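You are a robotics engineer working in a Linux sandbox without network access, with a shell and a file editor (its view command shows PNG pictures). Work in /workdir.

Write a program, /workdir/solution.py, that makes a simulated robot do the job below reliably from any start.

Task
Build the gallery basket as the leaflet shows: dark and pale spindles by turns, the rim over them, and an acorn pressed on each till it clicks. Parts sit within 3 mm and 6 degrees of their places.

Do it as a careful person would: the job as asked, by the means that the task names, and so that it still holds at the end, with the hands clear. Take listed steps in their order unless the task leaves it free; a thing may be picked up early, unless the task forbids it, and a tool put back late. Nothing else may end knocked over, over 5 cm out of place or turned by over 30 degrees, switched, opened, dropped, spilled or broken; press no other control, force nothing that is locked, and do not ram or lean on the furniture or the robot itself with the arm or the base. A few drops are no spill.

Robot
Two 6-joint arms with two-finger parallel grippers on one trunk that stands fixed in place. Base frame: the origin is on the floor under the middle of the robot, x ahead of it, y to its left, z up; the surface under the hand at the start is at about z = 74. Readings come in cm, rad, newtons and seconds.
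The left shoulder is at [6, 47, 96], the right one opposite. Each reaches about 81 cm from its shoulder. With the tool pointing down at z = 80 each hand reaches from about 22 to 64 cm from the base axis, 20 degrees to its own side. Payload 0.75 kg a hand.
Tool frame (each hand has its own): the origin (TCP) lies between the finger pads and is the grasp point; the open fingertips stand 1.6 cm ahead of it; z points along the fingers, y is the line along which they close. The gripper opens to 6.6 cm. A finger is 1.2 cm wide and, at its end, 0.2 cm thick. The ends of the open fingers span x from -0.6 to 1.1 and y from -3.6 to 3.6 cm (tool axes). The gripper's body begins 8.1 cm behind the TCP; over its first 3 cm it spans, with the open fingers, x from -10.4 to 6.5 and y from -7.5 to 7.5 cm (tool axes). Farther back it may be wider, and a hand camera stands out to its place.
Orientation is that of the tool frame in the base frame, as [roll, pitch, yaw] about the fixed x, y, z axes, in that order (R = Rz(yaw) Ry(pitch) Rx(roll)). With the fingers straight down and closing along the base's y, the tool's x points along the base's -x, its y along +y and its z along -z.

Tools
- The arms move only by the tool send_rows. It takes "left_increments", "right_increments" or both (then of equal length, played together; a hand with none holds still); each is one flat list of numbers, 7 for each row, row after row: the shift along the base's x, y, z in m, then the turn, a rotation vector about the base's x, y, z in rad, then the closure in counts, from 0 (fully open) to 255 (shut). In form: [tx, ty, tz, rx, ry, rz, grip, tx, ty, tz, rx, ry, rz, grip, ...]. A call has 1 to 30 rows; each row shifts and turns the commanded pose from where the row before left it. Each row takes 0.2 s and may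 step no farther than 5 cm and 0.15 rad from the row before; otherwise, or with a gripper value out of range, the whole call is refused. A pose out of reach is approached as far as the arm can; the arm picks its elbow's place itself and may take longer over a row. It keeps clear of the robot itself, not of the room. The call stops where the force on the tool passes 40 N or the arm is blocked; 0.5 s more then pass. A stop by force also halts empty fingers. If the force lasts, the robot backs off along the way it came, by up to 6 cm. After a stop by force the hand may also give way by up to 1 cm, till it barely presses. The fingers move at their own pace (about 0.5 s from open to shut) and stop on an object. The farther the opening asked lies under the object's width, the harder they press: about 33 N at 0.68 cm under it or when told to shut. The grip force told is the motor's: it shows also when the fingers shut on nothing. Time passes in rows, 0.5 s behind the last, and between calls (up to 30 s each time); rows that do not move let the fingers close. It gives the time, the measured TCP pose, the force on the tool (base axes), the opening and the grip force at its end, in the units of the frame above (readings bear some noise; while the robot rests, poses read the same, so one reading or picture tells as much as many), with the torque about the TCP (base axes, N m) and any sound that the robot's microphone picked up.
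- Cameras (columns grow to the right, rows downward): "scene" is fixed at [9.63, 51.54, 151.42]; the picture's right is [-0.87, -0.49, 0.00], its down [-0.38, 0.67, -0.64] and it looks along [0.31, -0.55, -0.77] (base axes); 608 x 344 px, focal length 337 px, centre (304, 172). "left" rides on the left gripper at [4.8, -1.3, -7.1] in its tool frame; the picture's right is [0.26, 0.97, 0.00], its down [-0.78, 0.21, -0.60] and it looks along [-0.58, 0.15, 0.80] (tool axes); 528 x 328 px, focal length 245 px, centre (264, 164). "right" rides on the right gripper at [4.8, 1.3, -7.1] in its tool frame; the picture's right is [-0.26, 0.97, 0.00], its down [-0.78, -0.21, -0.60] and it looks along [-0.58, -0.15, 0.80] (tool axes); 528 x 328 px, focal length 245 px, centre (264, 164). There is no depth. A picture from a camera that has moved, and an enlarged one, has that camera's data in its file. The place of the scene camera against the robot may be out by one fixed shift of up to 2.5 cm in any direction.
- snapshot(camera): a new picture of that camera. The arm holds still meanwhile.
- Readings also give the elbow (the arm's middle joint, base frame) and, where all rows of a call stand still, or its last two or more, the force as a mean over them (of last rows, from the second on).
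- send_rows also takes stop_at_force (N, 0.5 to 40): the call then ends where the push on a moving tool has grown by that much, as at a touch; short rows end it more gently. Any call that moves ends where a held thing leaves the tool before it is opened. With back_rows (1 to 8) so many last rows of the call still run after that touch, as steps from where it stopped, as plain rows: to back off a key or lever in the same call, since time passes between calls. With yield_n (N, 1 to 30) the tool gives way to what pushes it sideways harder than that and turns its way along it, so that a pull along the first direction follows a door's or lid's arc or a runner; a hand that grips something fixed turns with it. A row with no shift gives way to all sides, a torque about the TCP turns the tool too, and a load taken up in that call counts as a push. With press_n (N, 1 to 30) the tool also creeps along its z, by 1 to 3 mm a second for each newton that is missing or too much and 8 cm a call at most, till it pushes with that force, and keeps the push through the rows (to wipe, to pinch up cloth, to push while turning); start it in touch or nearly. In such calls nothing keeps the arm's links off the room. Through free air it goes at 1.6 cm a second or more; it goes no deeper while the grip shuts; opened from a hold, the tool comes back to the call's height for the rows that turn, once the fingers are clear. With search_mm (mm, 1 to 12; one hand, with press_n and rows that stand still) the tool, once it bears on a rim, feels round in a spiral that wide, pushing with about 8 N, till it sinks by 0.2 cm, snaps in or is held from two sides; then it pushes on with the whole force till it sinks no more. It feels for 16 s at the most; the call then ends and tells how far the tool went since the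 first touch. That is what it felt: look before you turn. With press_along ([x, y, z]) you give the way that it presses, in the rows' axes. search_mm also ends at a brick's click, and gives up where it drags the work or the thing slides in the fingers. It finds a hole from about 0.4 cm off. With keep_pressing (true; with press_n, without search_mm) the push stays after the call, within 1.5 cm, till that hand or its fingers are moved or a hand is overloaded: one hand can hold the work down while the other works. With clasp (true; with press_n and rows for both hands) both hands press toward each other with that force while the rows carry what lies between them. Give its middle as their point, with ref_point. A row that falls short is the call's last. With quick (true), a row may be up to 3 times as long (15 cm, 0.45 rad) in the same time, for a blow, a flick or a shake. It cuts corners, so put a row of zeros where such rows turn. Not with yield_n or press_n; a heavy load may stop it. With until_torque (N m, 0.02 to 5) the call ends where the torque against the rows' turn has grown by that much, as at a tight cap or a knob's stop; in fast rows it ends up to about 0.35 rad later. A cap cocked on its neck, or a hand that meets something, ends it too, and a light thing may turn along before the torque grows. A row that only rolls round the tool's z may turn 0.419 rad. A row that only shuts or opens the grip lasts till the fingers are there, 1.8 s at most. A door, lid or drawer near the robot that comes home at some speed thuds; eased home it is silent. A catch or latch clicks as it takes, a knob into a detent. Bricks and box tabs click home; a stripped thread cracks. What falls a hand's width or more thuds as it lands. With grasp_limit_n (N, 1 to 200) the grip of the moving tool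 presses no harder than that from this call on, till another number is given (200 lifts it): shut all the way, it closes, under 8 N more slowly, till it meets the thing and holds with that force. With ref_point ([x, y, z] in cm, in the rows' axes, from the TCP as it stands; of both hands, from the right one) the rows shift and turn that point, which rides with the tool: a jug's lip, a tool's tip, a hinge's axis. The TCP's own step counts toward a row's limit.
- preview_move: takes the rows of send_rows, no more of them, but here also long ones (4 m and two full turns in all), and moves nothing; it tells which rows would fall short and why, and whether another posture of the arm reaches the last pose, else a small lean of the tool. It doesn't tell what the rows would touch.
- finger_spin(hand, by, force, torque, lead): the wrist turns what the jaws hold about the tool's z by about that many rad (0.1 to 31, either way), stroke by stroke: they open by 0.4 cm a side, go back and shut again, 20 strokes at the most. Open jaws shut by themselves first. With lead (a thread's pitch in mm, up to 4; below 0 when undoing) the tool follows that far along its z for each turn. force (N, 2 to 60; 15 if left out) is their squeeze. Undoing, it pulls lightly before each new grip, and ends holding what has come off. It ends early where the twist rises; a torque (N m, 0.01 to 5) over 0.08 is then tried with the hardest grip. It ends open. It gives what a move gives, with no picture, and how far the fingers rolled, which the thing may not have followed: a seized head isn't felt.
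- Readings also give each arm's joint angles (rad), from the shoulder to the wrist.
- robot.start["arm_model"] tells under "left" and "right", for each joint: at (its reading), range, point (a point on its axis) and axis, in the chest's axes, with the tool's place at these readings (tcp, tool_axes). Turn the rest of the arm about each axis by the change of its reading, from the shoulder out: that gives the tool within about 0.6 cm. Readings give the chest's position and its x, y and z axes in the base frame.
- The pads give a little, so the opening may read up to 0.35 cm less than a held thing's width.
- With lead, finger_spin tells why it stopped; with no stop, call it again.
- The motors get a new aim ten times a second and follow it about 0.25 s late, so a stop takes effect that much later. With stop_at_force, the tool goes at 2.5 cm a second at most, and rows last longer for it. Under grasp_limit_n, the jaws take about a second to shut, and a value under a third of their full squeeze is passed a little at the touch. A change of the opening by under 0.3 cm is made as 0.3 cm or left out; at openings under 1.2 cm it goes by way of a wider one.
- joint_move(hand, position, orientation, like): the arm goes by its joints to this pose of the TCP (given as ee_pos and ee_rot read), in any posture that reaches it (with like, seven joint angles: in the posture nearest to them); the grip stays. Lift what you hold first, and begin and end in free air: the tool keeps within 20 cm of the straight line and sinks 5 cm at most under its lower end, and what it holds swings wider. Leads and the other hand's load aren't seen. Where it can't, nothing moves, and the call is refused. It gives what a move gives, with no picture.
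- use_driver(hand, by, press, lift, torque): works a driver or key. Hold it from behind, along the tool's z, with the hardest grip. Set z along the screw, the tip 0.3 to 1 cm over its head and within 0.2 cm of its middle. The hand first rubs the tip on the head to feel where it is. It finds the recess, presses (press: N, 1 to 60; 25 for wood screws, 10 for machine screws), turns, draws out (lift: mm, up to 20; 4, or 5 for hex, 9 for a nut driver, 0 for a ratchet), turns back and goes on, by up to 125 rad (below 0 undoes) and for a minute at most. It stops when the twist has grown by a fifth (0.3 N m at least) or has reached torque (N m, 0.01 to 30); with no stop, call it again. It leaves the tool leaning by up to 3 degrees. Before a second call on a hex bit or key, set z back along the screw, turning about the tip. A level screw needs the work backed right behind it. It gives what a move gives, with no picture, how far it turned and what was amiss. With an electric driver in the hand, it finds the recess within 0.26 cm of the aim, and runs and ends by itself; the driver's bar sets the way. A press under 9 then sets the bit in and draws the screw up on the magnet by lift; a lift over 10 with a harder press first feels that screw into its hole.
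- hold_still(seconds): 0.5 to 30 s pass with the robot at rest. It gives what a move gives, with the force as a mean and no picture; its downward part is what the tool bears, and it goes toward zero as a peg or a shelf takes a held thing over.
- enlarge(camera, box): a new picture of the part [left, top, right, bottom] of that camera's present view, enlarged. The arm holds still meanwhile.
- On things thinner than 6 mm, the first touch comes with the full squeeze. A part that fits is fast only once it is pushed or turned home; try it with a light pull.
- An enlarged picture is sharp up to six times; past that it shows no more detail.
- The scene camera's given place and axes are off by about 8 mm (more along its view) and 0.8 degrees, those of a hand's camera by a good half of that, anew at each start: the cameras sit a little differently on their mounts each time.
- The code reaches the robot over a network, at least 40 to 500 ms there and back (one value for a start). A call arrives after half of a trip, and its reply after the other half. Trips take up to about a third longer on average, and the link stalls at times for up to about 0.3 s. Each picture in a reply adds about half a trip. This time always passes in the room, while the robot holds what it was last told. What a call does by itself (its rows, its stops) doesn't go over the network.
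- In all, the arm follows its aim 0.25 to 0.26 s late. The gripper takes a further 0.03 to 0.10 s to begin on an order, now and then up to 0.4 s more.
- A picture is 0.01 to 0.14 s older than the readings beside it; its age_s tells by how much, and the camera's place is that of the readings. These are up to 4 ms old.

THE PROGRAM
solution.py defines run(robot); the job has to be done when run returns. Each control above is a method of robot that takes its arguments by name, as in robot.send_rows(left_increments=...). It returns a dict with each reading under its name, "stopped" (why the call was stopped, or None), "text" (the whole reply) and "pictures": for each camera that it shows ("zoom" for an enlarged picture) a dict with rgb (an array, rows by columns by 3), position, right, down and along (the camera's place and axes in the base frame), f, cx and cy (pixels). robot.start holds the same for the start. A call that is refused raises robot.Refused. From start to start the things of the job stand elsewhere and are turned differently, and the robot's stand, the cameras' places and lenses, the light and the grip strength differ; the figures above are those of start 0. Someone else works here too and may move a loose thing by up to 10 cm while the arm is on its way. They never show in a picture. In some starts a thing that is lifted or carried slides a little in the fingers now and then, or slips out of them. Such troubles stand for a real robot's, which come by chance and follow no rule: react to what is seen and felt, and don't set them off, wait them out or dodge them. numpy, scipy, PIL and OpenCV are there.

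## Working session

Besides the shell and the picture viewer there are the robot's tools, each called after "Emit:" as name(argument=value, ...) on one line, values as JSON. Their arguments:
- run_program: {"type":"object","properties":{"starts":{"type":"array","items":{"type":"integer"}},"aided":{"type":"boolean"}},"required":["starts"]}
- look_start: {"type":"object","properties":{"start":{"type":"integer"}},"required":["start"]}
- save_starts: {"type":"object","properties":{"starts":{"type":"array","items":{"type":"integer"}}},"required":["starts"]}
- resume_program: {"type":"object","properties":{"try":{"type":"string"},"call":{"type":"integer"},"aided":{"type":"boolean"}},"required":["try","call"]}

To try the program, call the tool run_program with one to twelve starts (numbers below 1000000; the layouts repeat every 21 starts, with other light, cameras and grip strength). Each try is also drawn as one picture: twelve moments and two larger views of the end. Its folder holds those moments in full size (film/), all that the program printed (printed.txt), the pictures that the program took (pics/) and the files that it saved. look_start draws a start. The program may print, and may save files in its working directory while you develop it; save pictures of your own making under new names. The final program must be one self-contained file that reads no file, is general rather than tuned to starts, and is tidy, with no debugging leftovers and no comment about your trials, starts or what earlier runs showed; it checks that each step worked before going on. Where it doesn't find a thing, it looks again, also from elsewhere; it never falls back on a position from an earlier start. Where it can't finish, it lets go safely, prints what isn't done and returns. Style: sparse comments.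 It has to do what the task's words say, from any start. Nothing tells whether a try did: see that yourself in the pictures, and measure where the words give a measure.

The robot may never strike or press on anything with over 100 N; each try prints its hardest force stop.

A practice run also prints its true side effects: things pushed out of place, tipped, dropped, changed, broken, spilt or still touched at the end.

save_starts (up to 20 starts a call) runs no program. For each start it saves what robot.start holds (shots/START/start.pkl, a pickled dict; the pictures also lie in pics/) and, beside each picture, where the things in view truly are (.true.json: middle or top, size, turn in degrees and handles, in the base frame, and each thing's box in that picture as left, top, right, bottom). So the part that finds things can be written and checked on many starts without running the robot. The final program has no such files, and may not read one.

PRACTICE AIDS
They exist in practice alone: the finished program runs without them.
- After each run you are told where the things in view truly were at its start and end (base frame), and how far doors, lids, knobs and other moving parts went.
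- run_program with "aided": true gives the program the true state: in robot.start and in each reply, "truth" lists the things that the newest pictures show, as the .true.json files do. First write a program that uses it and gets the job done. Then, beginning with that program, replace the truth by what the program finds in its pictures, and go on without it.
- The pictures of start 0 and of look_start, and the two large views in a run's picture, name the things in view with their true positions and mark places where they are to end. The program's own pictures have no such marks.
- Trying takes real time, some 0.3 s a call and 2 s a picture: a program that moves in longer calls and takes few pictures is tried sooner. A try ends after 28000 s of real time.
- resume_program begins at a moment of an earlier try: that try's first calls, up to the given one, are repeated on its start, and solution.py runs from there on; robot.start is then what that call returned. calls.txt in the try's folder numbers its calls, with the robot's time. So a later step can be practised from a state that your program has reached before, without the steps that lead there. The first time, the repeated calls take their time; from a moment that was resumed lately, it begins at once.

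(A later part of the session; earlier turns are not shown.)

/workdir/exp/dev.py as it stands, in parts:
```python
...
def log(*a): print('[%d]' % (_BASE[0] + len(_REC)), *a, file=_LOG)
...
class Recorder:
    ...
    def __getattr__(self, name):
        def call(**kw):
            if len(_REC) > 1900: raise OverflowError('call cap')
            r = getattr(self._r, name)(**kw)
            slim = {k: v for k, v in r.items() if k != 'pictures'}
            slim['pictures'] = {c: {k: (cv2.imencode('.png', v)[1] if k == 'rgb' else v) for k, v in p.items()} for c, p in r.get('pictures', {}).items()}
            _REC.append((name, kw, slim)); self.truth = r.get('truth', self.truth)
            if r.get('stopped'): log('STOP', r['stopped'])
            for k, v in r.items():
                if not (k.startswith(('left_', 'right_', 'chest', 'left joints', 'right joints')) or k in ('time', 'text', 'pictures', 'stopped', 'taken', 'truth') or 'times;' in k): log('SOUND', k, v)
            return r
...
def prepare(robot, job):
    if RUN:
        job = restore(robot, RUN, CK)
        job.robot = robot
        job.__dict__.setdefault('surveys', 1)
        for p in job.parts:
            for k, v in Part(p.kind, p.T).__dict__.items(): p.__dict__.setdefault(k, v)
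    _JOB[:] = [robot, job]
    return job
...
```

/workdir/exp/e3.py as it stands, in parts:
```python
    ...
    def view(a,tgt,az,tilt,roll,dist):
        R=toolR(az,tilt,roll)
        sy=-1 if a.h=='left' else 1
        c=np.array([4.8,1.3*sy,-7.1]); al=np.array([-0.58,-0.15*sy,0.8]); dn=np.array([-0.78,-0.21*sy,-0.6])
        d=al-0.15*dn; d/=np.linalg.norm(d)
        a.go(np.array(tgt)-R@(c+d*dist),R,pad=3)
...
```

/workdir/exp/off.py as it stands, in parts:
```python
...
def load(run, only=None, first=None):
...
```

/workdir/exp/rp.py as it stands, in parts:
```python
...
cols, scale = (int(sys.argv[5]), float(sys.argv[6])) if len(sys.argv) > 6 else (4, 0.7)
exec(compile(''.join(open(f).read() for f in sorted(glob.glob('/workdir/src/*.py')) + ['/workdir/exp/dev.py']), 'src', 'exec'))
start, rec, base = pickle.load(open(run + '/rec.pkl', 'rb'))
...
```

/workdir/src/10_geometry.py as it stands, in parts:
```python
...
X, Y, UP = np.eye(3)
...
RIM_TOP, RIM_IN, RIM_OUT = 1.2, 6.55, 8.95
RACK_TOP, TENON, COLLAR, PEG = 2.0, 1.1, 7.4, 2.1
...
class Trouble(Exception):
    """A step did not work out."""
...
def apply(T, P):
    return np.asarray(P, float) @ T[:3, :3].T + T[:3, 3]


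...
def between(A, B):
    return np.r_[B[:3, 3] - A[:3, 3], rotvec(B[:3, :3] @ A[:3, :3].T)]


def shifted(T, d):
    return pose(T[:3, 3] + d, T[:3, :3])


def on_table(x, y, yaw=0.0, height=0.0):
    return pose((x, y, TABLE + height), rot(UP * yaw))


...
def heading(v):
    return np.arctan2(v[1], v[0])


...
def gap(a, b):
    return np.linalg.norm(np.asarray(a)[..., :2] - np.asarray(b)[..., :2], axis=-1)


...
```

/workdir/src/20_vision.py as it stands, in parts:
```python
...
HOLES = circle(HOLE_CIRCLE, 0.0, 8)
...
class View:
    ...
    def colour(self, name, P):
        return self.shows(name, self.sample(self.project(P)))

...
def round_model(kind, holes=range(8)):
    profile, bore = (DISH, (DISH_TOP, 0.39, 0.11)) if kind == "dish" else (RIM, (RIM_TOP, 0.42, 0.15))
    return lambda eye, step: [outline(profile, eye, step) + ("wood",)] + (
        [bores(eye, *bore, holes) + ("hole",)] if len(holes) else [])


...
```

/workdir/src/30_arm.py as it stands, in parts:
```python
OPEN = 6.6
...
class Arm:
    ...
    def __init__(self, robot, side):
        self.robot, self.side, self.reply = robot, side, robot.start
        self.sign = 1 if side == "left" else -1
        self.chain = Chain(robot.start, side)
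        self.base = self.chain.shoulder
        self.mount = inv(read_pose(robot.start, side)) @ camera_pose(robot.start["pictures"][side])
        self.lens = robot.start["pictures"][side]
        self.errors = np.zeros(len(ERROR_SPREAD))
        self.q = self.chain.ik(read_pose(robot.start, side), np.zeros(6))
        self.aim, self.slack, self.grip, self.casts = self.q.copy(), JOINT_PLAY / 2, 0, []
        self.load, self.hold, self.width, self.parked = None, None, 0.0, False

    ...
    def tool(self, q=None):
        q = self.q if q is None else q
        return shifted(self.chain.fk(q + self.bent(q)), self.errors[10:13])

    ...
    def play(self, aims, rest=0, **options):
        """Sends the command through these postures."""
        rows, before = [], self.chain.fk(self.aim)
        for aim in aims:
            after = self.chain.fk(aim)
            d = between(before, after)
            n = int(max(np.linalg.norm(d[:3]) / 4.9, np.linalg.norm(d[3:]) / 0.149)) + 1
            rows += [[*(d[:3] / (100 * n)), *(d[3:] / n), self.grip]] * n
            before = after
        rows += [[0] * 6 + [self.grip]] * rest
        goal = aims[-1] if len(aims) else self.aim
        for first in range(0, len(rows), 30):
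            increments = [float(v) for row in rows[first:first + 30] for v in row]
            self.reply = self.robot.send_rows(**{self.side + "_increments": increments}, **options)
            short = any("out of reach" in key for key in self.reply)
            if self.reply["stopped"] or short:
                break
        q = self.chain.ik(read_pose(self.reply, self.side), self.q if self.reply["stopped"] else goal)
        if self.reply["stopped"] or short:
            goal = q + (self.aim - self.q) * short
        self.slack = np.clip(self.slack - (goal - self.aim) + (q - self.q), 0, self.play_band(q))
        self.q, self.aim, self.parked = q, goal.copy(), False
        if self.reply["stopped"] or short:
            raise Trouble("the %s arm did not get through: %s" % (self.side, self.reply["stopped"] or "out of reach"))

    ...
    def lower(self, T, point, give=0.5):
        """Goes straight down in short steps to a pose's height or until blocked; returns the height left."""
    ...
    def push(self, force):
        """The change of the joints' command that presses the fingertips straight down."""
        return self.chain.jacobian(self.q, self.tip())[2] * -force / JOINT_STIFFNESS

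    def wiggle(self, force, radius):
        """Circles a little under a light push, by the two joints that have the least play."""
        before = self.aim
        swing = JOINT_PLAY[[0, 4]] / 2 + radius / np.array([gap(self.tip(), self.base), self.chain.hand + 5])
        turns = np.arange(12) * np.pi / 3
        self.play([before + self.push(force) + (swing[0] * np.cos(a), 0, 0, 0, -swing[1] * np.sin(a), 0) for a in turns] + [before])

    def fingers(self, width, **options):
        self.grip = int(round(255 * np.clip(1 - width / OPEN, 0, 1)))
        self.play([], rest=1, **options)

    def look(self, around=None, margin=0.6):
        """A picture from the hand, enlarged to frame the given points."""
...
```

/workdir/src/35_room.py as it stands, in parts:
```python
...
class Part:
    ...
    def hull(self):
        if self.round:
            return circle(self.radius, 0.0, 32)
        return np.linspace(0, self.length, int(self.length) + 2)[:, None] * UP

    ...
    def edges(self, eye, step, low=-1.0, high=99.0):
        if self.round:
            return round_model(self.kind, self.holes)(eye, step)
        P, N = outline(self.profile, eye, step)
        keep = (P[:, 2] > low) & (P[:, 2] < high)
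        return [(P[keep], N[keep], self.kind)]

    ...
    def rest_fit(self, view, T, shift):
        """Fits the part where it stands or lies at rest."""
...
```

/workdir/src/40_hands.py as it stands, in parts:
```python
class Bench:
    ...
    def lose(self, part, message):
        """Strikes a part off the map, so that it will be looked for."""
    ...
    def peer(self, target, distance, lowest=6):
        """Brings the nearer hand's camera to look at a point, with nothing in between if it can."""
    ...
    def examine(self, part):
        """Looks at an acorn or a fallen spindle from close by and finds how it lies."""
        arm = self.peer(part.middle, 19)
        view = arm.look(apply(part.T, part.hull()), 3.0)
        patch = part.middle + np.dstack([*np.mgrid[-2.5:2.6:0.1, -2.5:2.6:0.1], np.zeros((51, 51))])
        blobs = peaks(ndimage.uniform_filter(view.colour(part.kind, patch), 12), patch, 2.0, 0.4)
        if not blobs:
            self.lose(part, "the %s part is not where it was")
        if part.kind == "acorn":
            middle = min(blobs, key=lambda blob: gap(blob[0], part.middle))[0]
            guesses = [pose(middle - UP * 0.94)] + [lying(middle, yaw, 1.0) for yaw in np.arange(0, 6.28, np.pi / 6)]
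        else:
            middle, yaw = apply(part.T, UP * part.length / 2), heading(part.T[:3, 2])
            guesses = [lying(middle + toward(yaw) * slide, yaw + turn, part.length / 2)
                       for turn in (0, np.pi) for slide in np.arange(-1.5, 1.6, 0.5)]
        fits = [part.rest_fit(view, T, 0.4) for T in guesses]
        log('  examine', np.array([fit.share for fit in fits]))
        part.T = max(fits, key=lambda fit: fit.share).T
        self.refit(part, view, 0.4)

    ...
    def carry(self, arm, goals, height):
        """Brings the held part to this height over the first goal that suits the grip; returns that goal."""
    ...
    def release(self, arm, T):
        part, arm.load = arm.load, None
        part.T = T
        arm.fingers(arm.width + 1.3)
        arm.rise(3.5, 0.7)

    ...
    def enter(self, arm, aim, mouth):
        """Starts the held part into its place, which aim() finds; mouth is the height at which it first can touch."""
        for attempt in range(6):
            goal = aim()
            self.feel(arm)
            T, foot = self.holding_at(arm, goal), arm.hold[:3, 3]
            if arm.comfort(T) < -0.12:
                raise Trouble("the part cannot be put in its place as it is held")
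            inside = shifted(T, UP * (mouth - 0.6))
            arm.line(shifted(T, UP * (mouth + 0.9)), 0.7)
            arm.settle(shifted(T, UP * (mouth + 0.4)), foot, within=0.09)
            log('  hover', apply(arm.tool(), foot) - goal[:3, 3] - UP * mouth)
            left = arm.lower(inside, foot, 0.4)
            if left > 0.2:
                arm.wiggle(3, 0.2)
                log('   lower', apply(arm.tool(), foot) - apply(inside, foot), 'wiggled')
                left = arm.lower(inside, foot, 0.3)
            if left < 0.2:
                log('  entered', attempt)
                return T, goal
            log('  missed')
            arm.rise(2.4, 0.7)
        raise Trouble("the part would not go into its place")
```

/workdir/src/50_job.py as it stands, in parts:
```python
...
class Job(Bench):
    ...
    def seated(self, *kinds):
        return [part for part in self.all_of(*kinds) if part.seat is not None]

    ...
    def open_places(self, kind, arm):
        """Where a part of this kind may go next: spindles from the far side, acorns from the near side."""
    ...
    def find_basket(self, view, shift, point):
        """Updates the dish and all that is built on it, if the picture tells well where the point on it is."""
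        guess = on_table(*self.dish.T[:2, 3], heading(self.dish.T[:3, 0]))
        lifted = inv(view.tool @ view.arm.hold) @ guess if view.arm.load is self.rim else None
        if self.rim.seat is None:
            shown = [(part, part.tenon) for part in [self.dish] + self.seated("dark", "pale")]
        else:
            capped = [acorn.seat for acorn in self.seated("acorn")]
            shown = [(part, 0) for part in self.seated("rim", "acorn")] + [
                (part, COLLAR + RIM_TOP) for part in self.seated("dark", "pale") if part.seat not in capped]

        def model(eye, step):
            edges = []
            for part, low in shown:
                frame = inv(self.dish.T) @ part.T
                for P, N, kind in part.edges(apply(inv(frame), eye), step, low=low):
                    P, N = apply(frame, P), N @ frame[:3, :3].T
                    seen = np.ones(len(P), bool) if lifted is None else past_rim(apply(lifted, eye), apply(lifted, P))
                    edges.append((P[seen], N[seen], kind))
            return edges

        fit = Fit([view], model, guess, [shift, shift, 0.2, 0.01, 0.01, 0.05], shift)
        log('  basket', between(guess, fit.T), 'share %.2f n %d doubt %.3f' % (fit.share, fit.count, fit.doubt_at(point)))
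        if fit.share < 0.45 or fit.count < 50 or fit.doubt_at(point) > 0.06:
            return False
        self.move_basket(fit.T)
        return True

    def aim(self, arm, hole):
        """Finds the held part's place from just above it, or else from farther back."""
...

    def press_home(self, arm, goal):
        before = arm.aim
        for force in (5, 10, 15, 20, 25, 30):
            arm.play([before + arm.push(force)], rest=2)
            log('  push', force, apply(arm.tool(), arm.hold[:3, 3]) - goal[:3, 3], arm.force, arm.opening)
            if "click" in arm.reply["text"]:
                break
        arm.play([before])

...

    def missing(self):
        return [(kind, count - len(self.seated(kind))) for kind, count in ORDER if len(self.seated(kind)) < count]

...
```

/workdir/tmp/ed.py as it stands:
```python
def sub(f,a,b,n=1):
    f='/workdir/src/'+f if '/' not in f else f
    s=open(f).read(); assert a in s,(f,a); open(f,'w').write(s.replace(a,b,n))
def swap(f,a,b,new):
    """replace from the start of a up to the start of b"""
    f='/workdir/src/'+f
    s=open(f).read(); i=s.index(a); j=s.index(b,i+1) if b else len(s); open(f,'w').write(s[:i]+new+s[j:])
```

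```bash
cd /workdir; grep -v settle runs/028_start10/log.txt | cut -c1-180; python3 exp/show.py 5 0.57 028s10:all
```

```text
[519]   examine [0.21 0.2  0.26 0.29 0.27 0.36 0.35 0.34 0.98 0.98 0.97 0.08 0.37]
[519]   refit acorn [ 0.   -0.   -0.01 -0.    0.   -0.  ] share 0.98 n 128
[519] plan acorn [ 34.85 -13.71  74.98] [-0.4  -0.91  0.01] cost inf None
[519] plan acorn [ 34.85 -13.71  74.98] [-0.4  -0.91  0.01] cost inf None
[519] plan acorn [ 34.85 -13.71  74.98] [-0.4  -0.91  0.01] cost 0.19 ('right', array([ 0.1 ,  0.22, -0.97]), array([ 40.82, -42.16,  74.94]))
[522]   refit acorn [ 0.04  0.04 -0.06  0.   -0.    0.01] share 0.99 n 139
[524]   refit acorn [-0.02  0.   -0.04  0.   -0.    0.  ] share 0.98 n 140
[531]   at grip [-0.1  -0.08 -0.06 -0.01  0.    0.  ]
[532]   gripped 1.67 [-0.14 -0.09 -0.09 -0.01  0.    0.  ]
[537]   in hand [-0.08  0.01  0.04 -0.    0.01  0.  ] shares [0.86] 91
[540]    lower [ 0.04  0.02 -0.14] lag 0.00 F [1.1 0.1 3.1]
[542] checkpoint 542 t=776
[545]   examine [0.16 0.26 0.21 0.13 0.2  0.99 0.99 0.19 0.09 0.2  0.26 0.24 0.29]
[545]   refit acorn [ 0.   -0.   -0.02  0.    0.    0.  ] share 0.99 n 130
[545] plan acorn [ 44.9  -20.07  74.95] [-0.68  0.74  0.  ] cost 2.50 ('right', array([ 0.63, -0.3 , -0.72]), array([34.92, -4.17, 83.27]))
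[550]   refit acorn [ 0.26  0.08  0.01  0.    0.   -0.01] share 0.05 n 6
[550] SETBACK the acorn part is not where it was
[551] checkpoint 551 t=791
[555]   examine [0.92 0.2  0.19 0.18 0.15 0.18 0.14 0.21 0.11 0.17 0.14 0.23 0.21]
[555]   refit acorn [-0.  0.  0.  0.  0. -0.] share 0.92 n 121
[555] plan acorn [39.92 22.09 74.07] [-0. -0.  1.] cost 0.19 ('left', array([-0.09,  0.05, -0.99]), array([35.97,  6.74, 83.27]))
[558]   refit acorn [-0.05  0.02 -0.01  0.   -0.01 -0.  ] share 0.92 n 115
[561]   refit acorn [ 0.01 -0.02 -0.01  0.   -0.01 -0.  ] share 0.97 n 123
[566]   at grip [ 0.04 -0.04  0.03  0.    0.01 -0.  ]
[567]   gripped 1.78 [ 0.09 -0.05  0.    0.01  0.01 -0.  ]
[568] checkpoint 568 t=816
[572]   basket [-0.08  0.06 -0.03  0.    0.   -0.  ] share 0.58 n 90 doubt 0.044
[573]   in hand [-0.03 -0.    0.    0.    0.    0.  ] shares [0.84] 78
[575]   hover [-0.03 -0.02  0.49]
[576]    lower [-0.07  0.12  0.29] lag 0.00 F [-2.7  1.7  2.3]
[577]    lower [-0.06  0.11 -0.22] lag 0.00 F [-0.7  0.6  5.1]
[577]   entered 0
[578]   push 5 [-0.05  0.07  0.04] [ 2.18 -3.11 10.95] 1.78
[579] SOUND heard snap
[579]   push 10 [-0.1   0.09 -0.05] [ 3.72 -4.4  15.16] 1.78
[580]   push 15 [-0.15  0.07 -0.07] [ 3.75 -3.49 19.82] 1.78
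[581]   push 20 [-0.19  0.11 -0.3 ] [ 2.2  -1.32 21.09] 1.76
[582]   push 25 [-0.26  0.2  -0.54] [ 2.54 -1.72 23.76] 1.75
[583]   push 30 [-0.21  0.17 -0.57] [ 3.46 -2.43 31.43] 1.75
[588]   check acorn [-0.09  0.33 -0.03  0.   -0.02  0.  ] share 0.82 n 108
[588] checkpoint 588 t=838
[594]   examine [0.87 0.17 0.18 0.2  0.17 0.18 0.21 0.26 0.28 0.21 0.16 0.17 0.22]
[594]   refit acorn [ 0. -0.  0. -0.  0.  0.] share 0.89 n 118
[594] plan acorn [ 38.03 -22.07  74.07] [-0.  0.  1.] cost 0.17 ('right', array([ 0., -0., -1.]), array([34.87, -4.1 , 83.28]))
[597]   refit acorn [-0.02 -0.02 -0.01  0.01 -0.    0.  ] share 0.89 n 117
[599]   refit acorn [-0.03 -0.01 -0.01 -0.    0.   -0.  ] share 0.93 n 124
[604]   at grip [ 0.    0.07  0.09 -0.    0.01  0.  ]
[605]   gripped 1.76 [ 0.07  0.11  0.09 -0.    0.    0.  ]
[606] checkpoint 606 t=864
[610]   basket [-0.13  0.1  -0.01 -0.    0.   -0.01] share 0.57 n 104 doubt 0.039
[611]   in hand [-0.11 -0.01 -0.06  0.04 -0.04 -0.  ] shares [0.73 0.67 0.78] 81
[615]   hover [ 0.04 -0.02  0.39]
[616]    lower [-0.01 -0.07  0.51] lag 0.00 F [1.2 2.4 3.6]
[617]    lower [-0.09 -0.15 -0.05] lag 0.00 F [1.5 2.3 3.7]
[617]   entered 0
[618]   push 5 [-0.13 -0.18  0.16] [-1.41 -3.08  6.51] 1.76
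[619] SOUND heard snap
[619]   push 10 [-0.08 -0.24  0.01] [ 3.6   5.15 13.89] 1.76
[620]   push 15 [-0.09 -0.25 -0.01] [-0.46  0.32 17.02] 1.76
[621]   push 20 [-0.1  -0.29 -0.16] [ 4.39  7.07 22.03] 1.76
[622]   push 25 [-0.19 -0.48 -0.74] [ 2.71  4.19 20.85] 1.69
[623]   push 30 [-0.2  -0.48 -0.77] [ 2.48  4.67 27.47] 1.67
[628]   check acorn [-0.19 -0.04 -0.02  0.01 -0.   -0.  ] share 0.91 n 123
[628] checkpoint 628 t=887
[634]   examine [0.12 0.25 0.21 0.12 0.12 0.17 0.23 0.21 0.18 0.14 0.18 0.19 0.19]
[634]   refit acorn [ 0.38  0.19  0.03 -0.    0.01 -0.26] share 0.43 n 56
[634] SETBACK the acorn part is not where it was
[635] checkpoint 635 t=902
[639]   examine [0.89 0.17 0.18 0.17 0.16 0.17 0.25 0.24 0.21 0.2  0.15 0.2  0.2 ]
[639]   refit acorn [-0.  0. -0.  0.  0. -0.] share 0.90 n 120
[639] plan acorn [ 39.89 -28.34  74.06] [ 0. -0.  1.] cost 0.16 ('right', array([-0.,  0., -1.]), array([39.87, -6.78, 83.3 ]))
[642]   refit acorn [-0.08 -0.03 -0.01  0.   -0.01 -0.  ] share 0.93 n 120
[644]   refit acorn [ 0.01  0.04 -0.01 -0.   -0.    0.  ] share 0.96 n 129
[649]   at grip [ 0.11  0.04  0.09 -0.    0.   -0.  ]
[650]   gripped 1.76 [ 0.11  0.08  0.04 -0.    0.   -0.  ]
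[651] checkpoint 651 t=924
[656]    lower [-0.01  0.1   0.09] lag 0.00 F [ 0.5 -0.3  3.5]
[657]    lower [ 0.08  0.13 -0.04] lag 0.06 F [1.  0.2 9.3]
```

View /workdir/tmp/a.png

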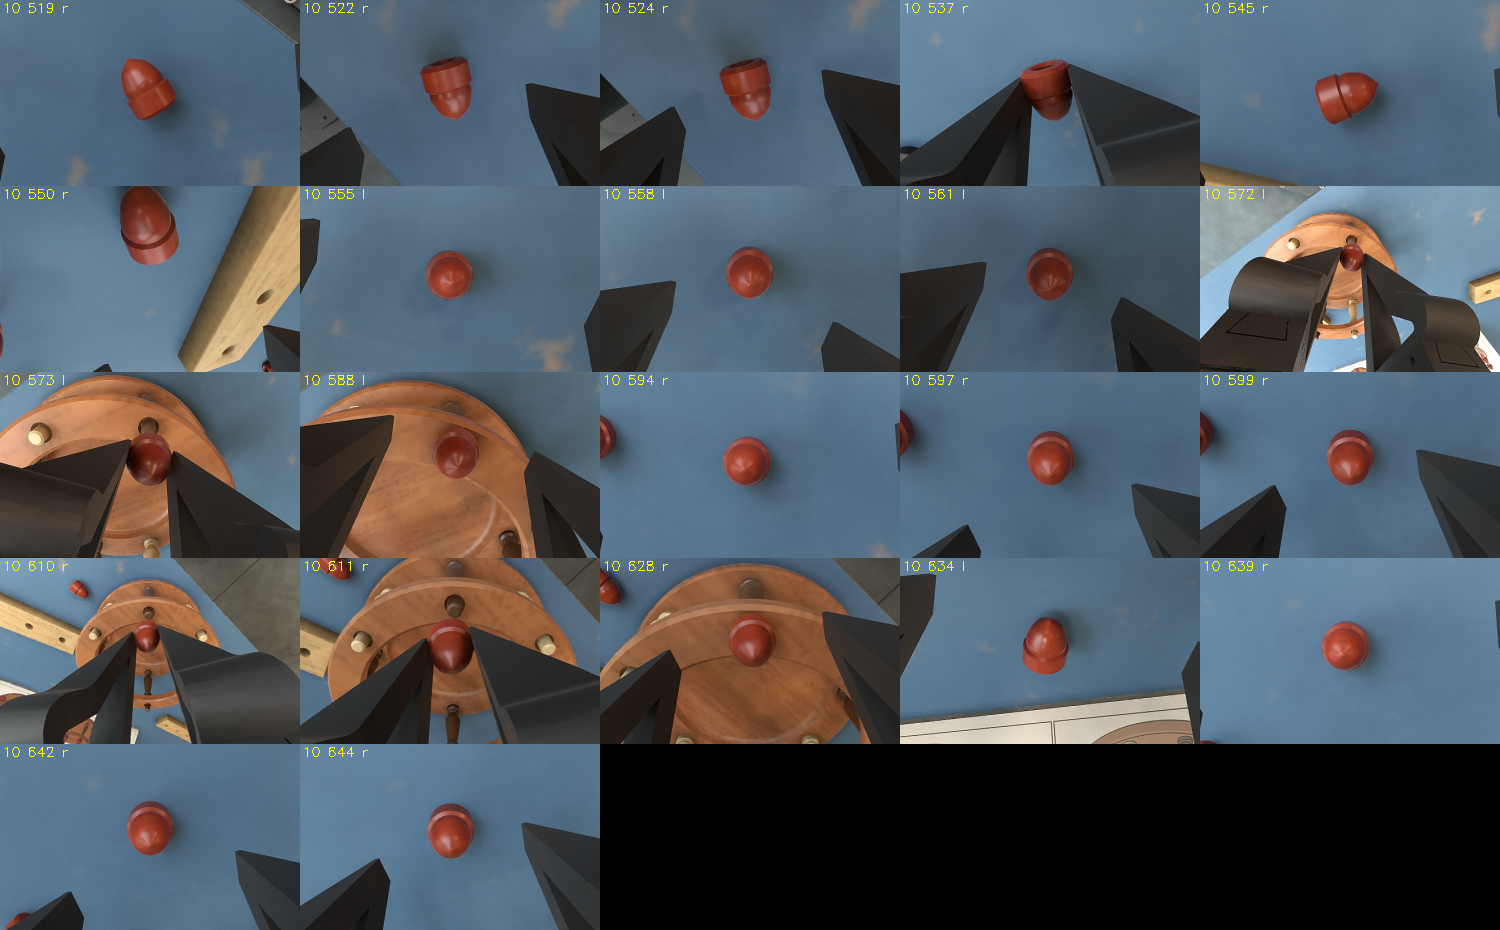

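```bash
cd /workdir; cat > tmp/e.py <<'E'
exec(open('/workdir/tmp/ed.py').read())
sub('30_arm.py','''            short = any(''','''            self.clicked |= any(sound in str(self.reply.get("heard")) for sound in ("snap", "click"))
            short = any(''')
sub('30_arm.py','self.load, self.hold, self.width, self.parked = None, None, 0.0, False','self.load, self.hold, self.width, self.parked, self.clicked = None, None, 0.0, False, False')
sub('40_hands.py','ndimage.uniform_filter(view.colour(part.kind, patch), 12), patch, 2.0, 0.4)','ndimage.gaussian_filter(view.colour(part.kind, patch), 6), patch, 2.0, 0.35)')
sub('40_hands.py','''        for attempt in range(6):
            goal = aim()''','''        arm.clicked = False
        for attempt in range(6):
            goal = aim()''')
sub('40_hands.py','''            if left < 0.2:
''','''            if left < 0.2 or arm.clicked:
''')
swap('50_job.py','    def press_home','    def missing','''    def press_home(self, arm, T):
        """Presses the held acorn down, harder and harder, till it clicks."""
        foot = arm.hold[:3, 3]
        arm.lower(shifted(T, UP * 0.1), foot, 0.3)
        before = arm.aim
        for force in (8, 12, 16, 20, 25, 30):
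            if not arm.clicked:
                arm.play([before + arm.push(force)], rest=2)
                log('  push', force, apply(arm.tool(), foot) - apply(T, foot), arm.force, arm.opening)
        arm.play([before])
        if not arm.clicked:
            raise Trouble("an acorn did not click")

    def sink(self, arm, T):
        """Lets the held spindle or rim down till it rests."""
        left = arm.lower(T, arm.hold[:3, 3])
        if left > 0.2:
            arm.wiggle(8, 0.2)
            left = arm.lower(T, arm.hold[:3, 3])
        log('  seated', left)
        if left > 0.35:
            raise Trouble("the %s part does not go all the way down" % arm.load.kind)

    def stays(self, arm, part):
        """Tells whether a part is seen in its place."""
        fit = part.rest_fit(arm.look(None if part.round else apply(part.T, part.hull()), 1.5), part.T, 0.6)
        log('  check', part.kind, between(part.T, fit.T), 'share %.2f n %d' % (fit.share, fit.count))
        return fit.share > 0.35 and fit.count > 20

    def fit_in(self, arm):
        """Puts the held part in its place and checks that it stays there."""
        part = arm.load
        part.snags += 1
        mouth = {"rim": PEG, "acorn": PEG - RIM_TOP}.get(part.kind, TENON)
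        goal = self.carry(arm, self.open_places(part.kind, arm), mouth + 2.5)
        hole = 0 if part.round else gap(apply(self.dish.T, HOLES), goal[:3, 3]).argmin()
        T, goal = self.enter(arm, lambda: self.aim(arm, hole), mouth)
        (self.press_home if part.kind == "acorn" else self.sink)(arm, T)
        part.seat = hole
        self.release(arm, goal)
        arm.fingers(min(arm.width + 3.5, OPEN))
        if not self.stays(arm, part) and not self.stays(self.peer(part.middle, 26, 14), part):
            part.seat = None
            self.lose(part, "the %s part did not stay in its place")

''')
sub('50_job.py','''        guess = on_table(*self.dish.T[:2, 3], heading(self.dish.T[:3, 0]))
''','''        guess = on_table(*self.dish.T[:2, 3], heading(self.dish.T[:3, 0]))
        self.dish.holes = list(set(range(8)) - {part.seat for part in self.seated("dark", "pale")})
''')
sub('35_room.py','round_model(self.kind, self.holes)','round_model(self.kind, self.holes if self.seat is None else ())')
sub('/workdir/exp/dev.py','''        for p in job.parts:''','''        for a in job.arms: a.clicked = False
        for p in job.parts:''')
sub('/workdir/exp/dev.py','len(_REC) > 1900','len(_REC) > 1700')
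E
python3 tmp/e.py; ./build.sh; (sleep 600; top -b -n1 | head -25 > tmp/top.txt; free -m >> tmp/top.txt) > /dev/null 2>&1 &
```

```text
(no output)
```

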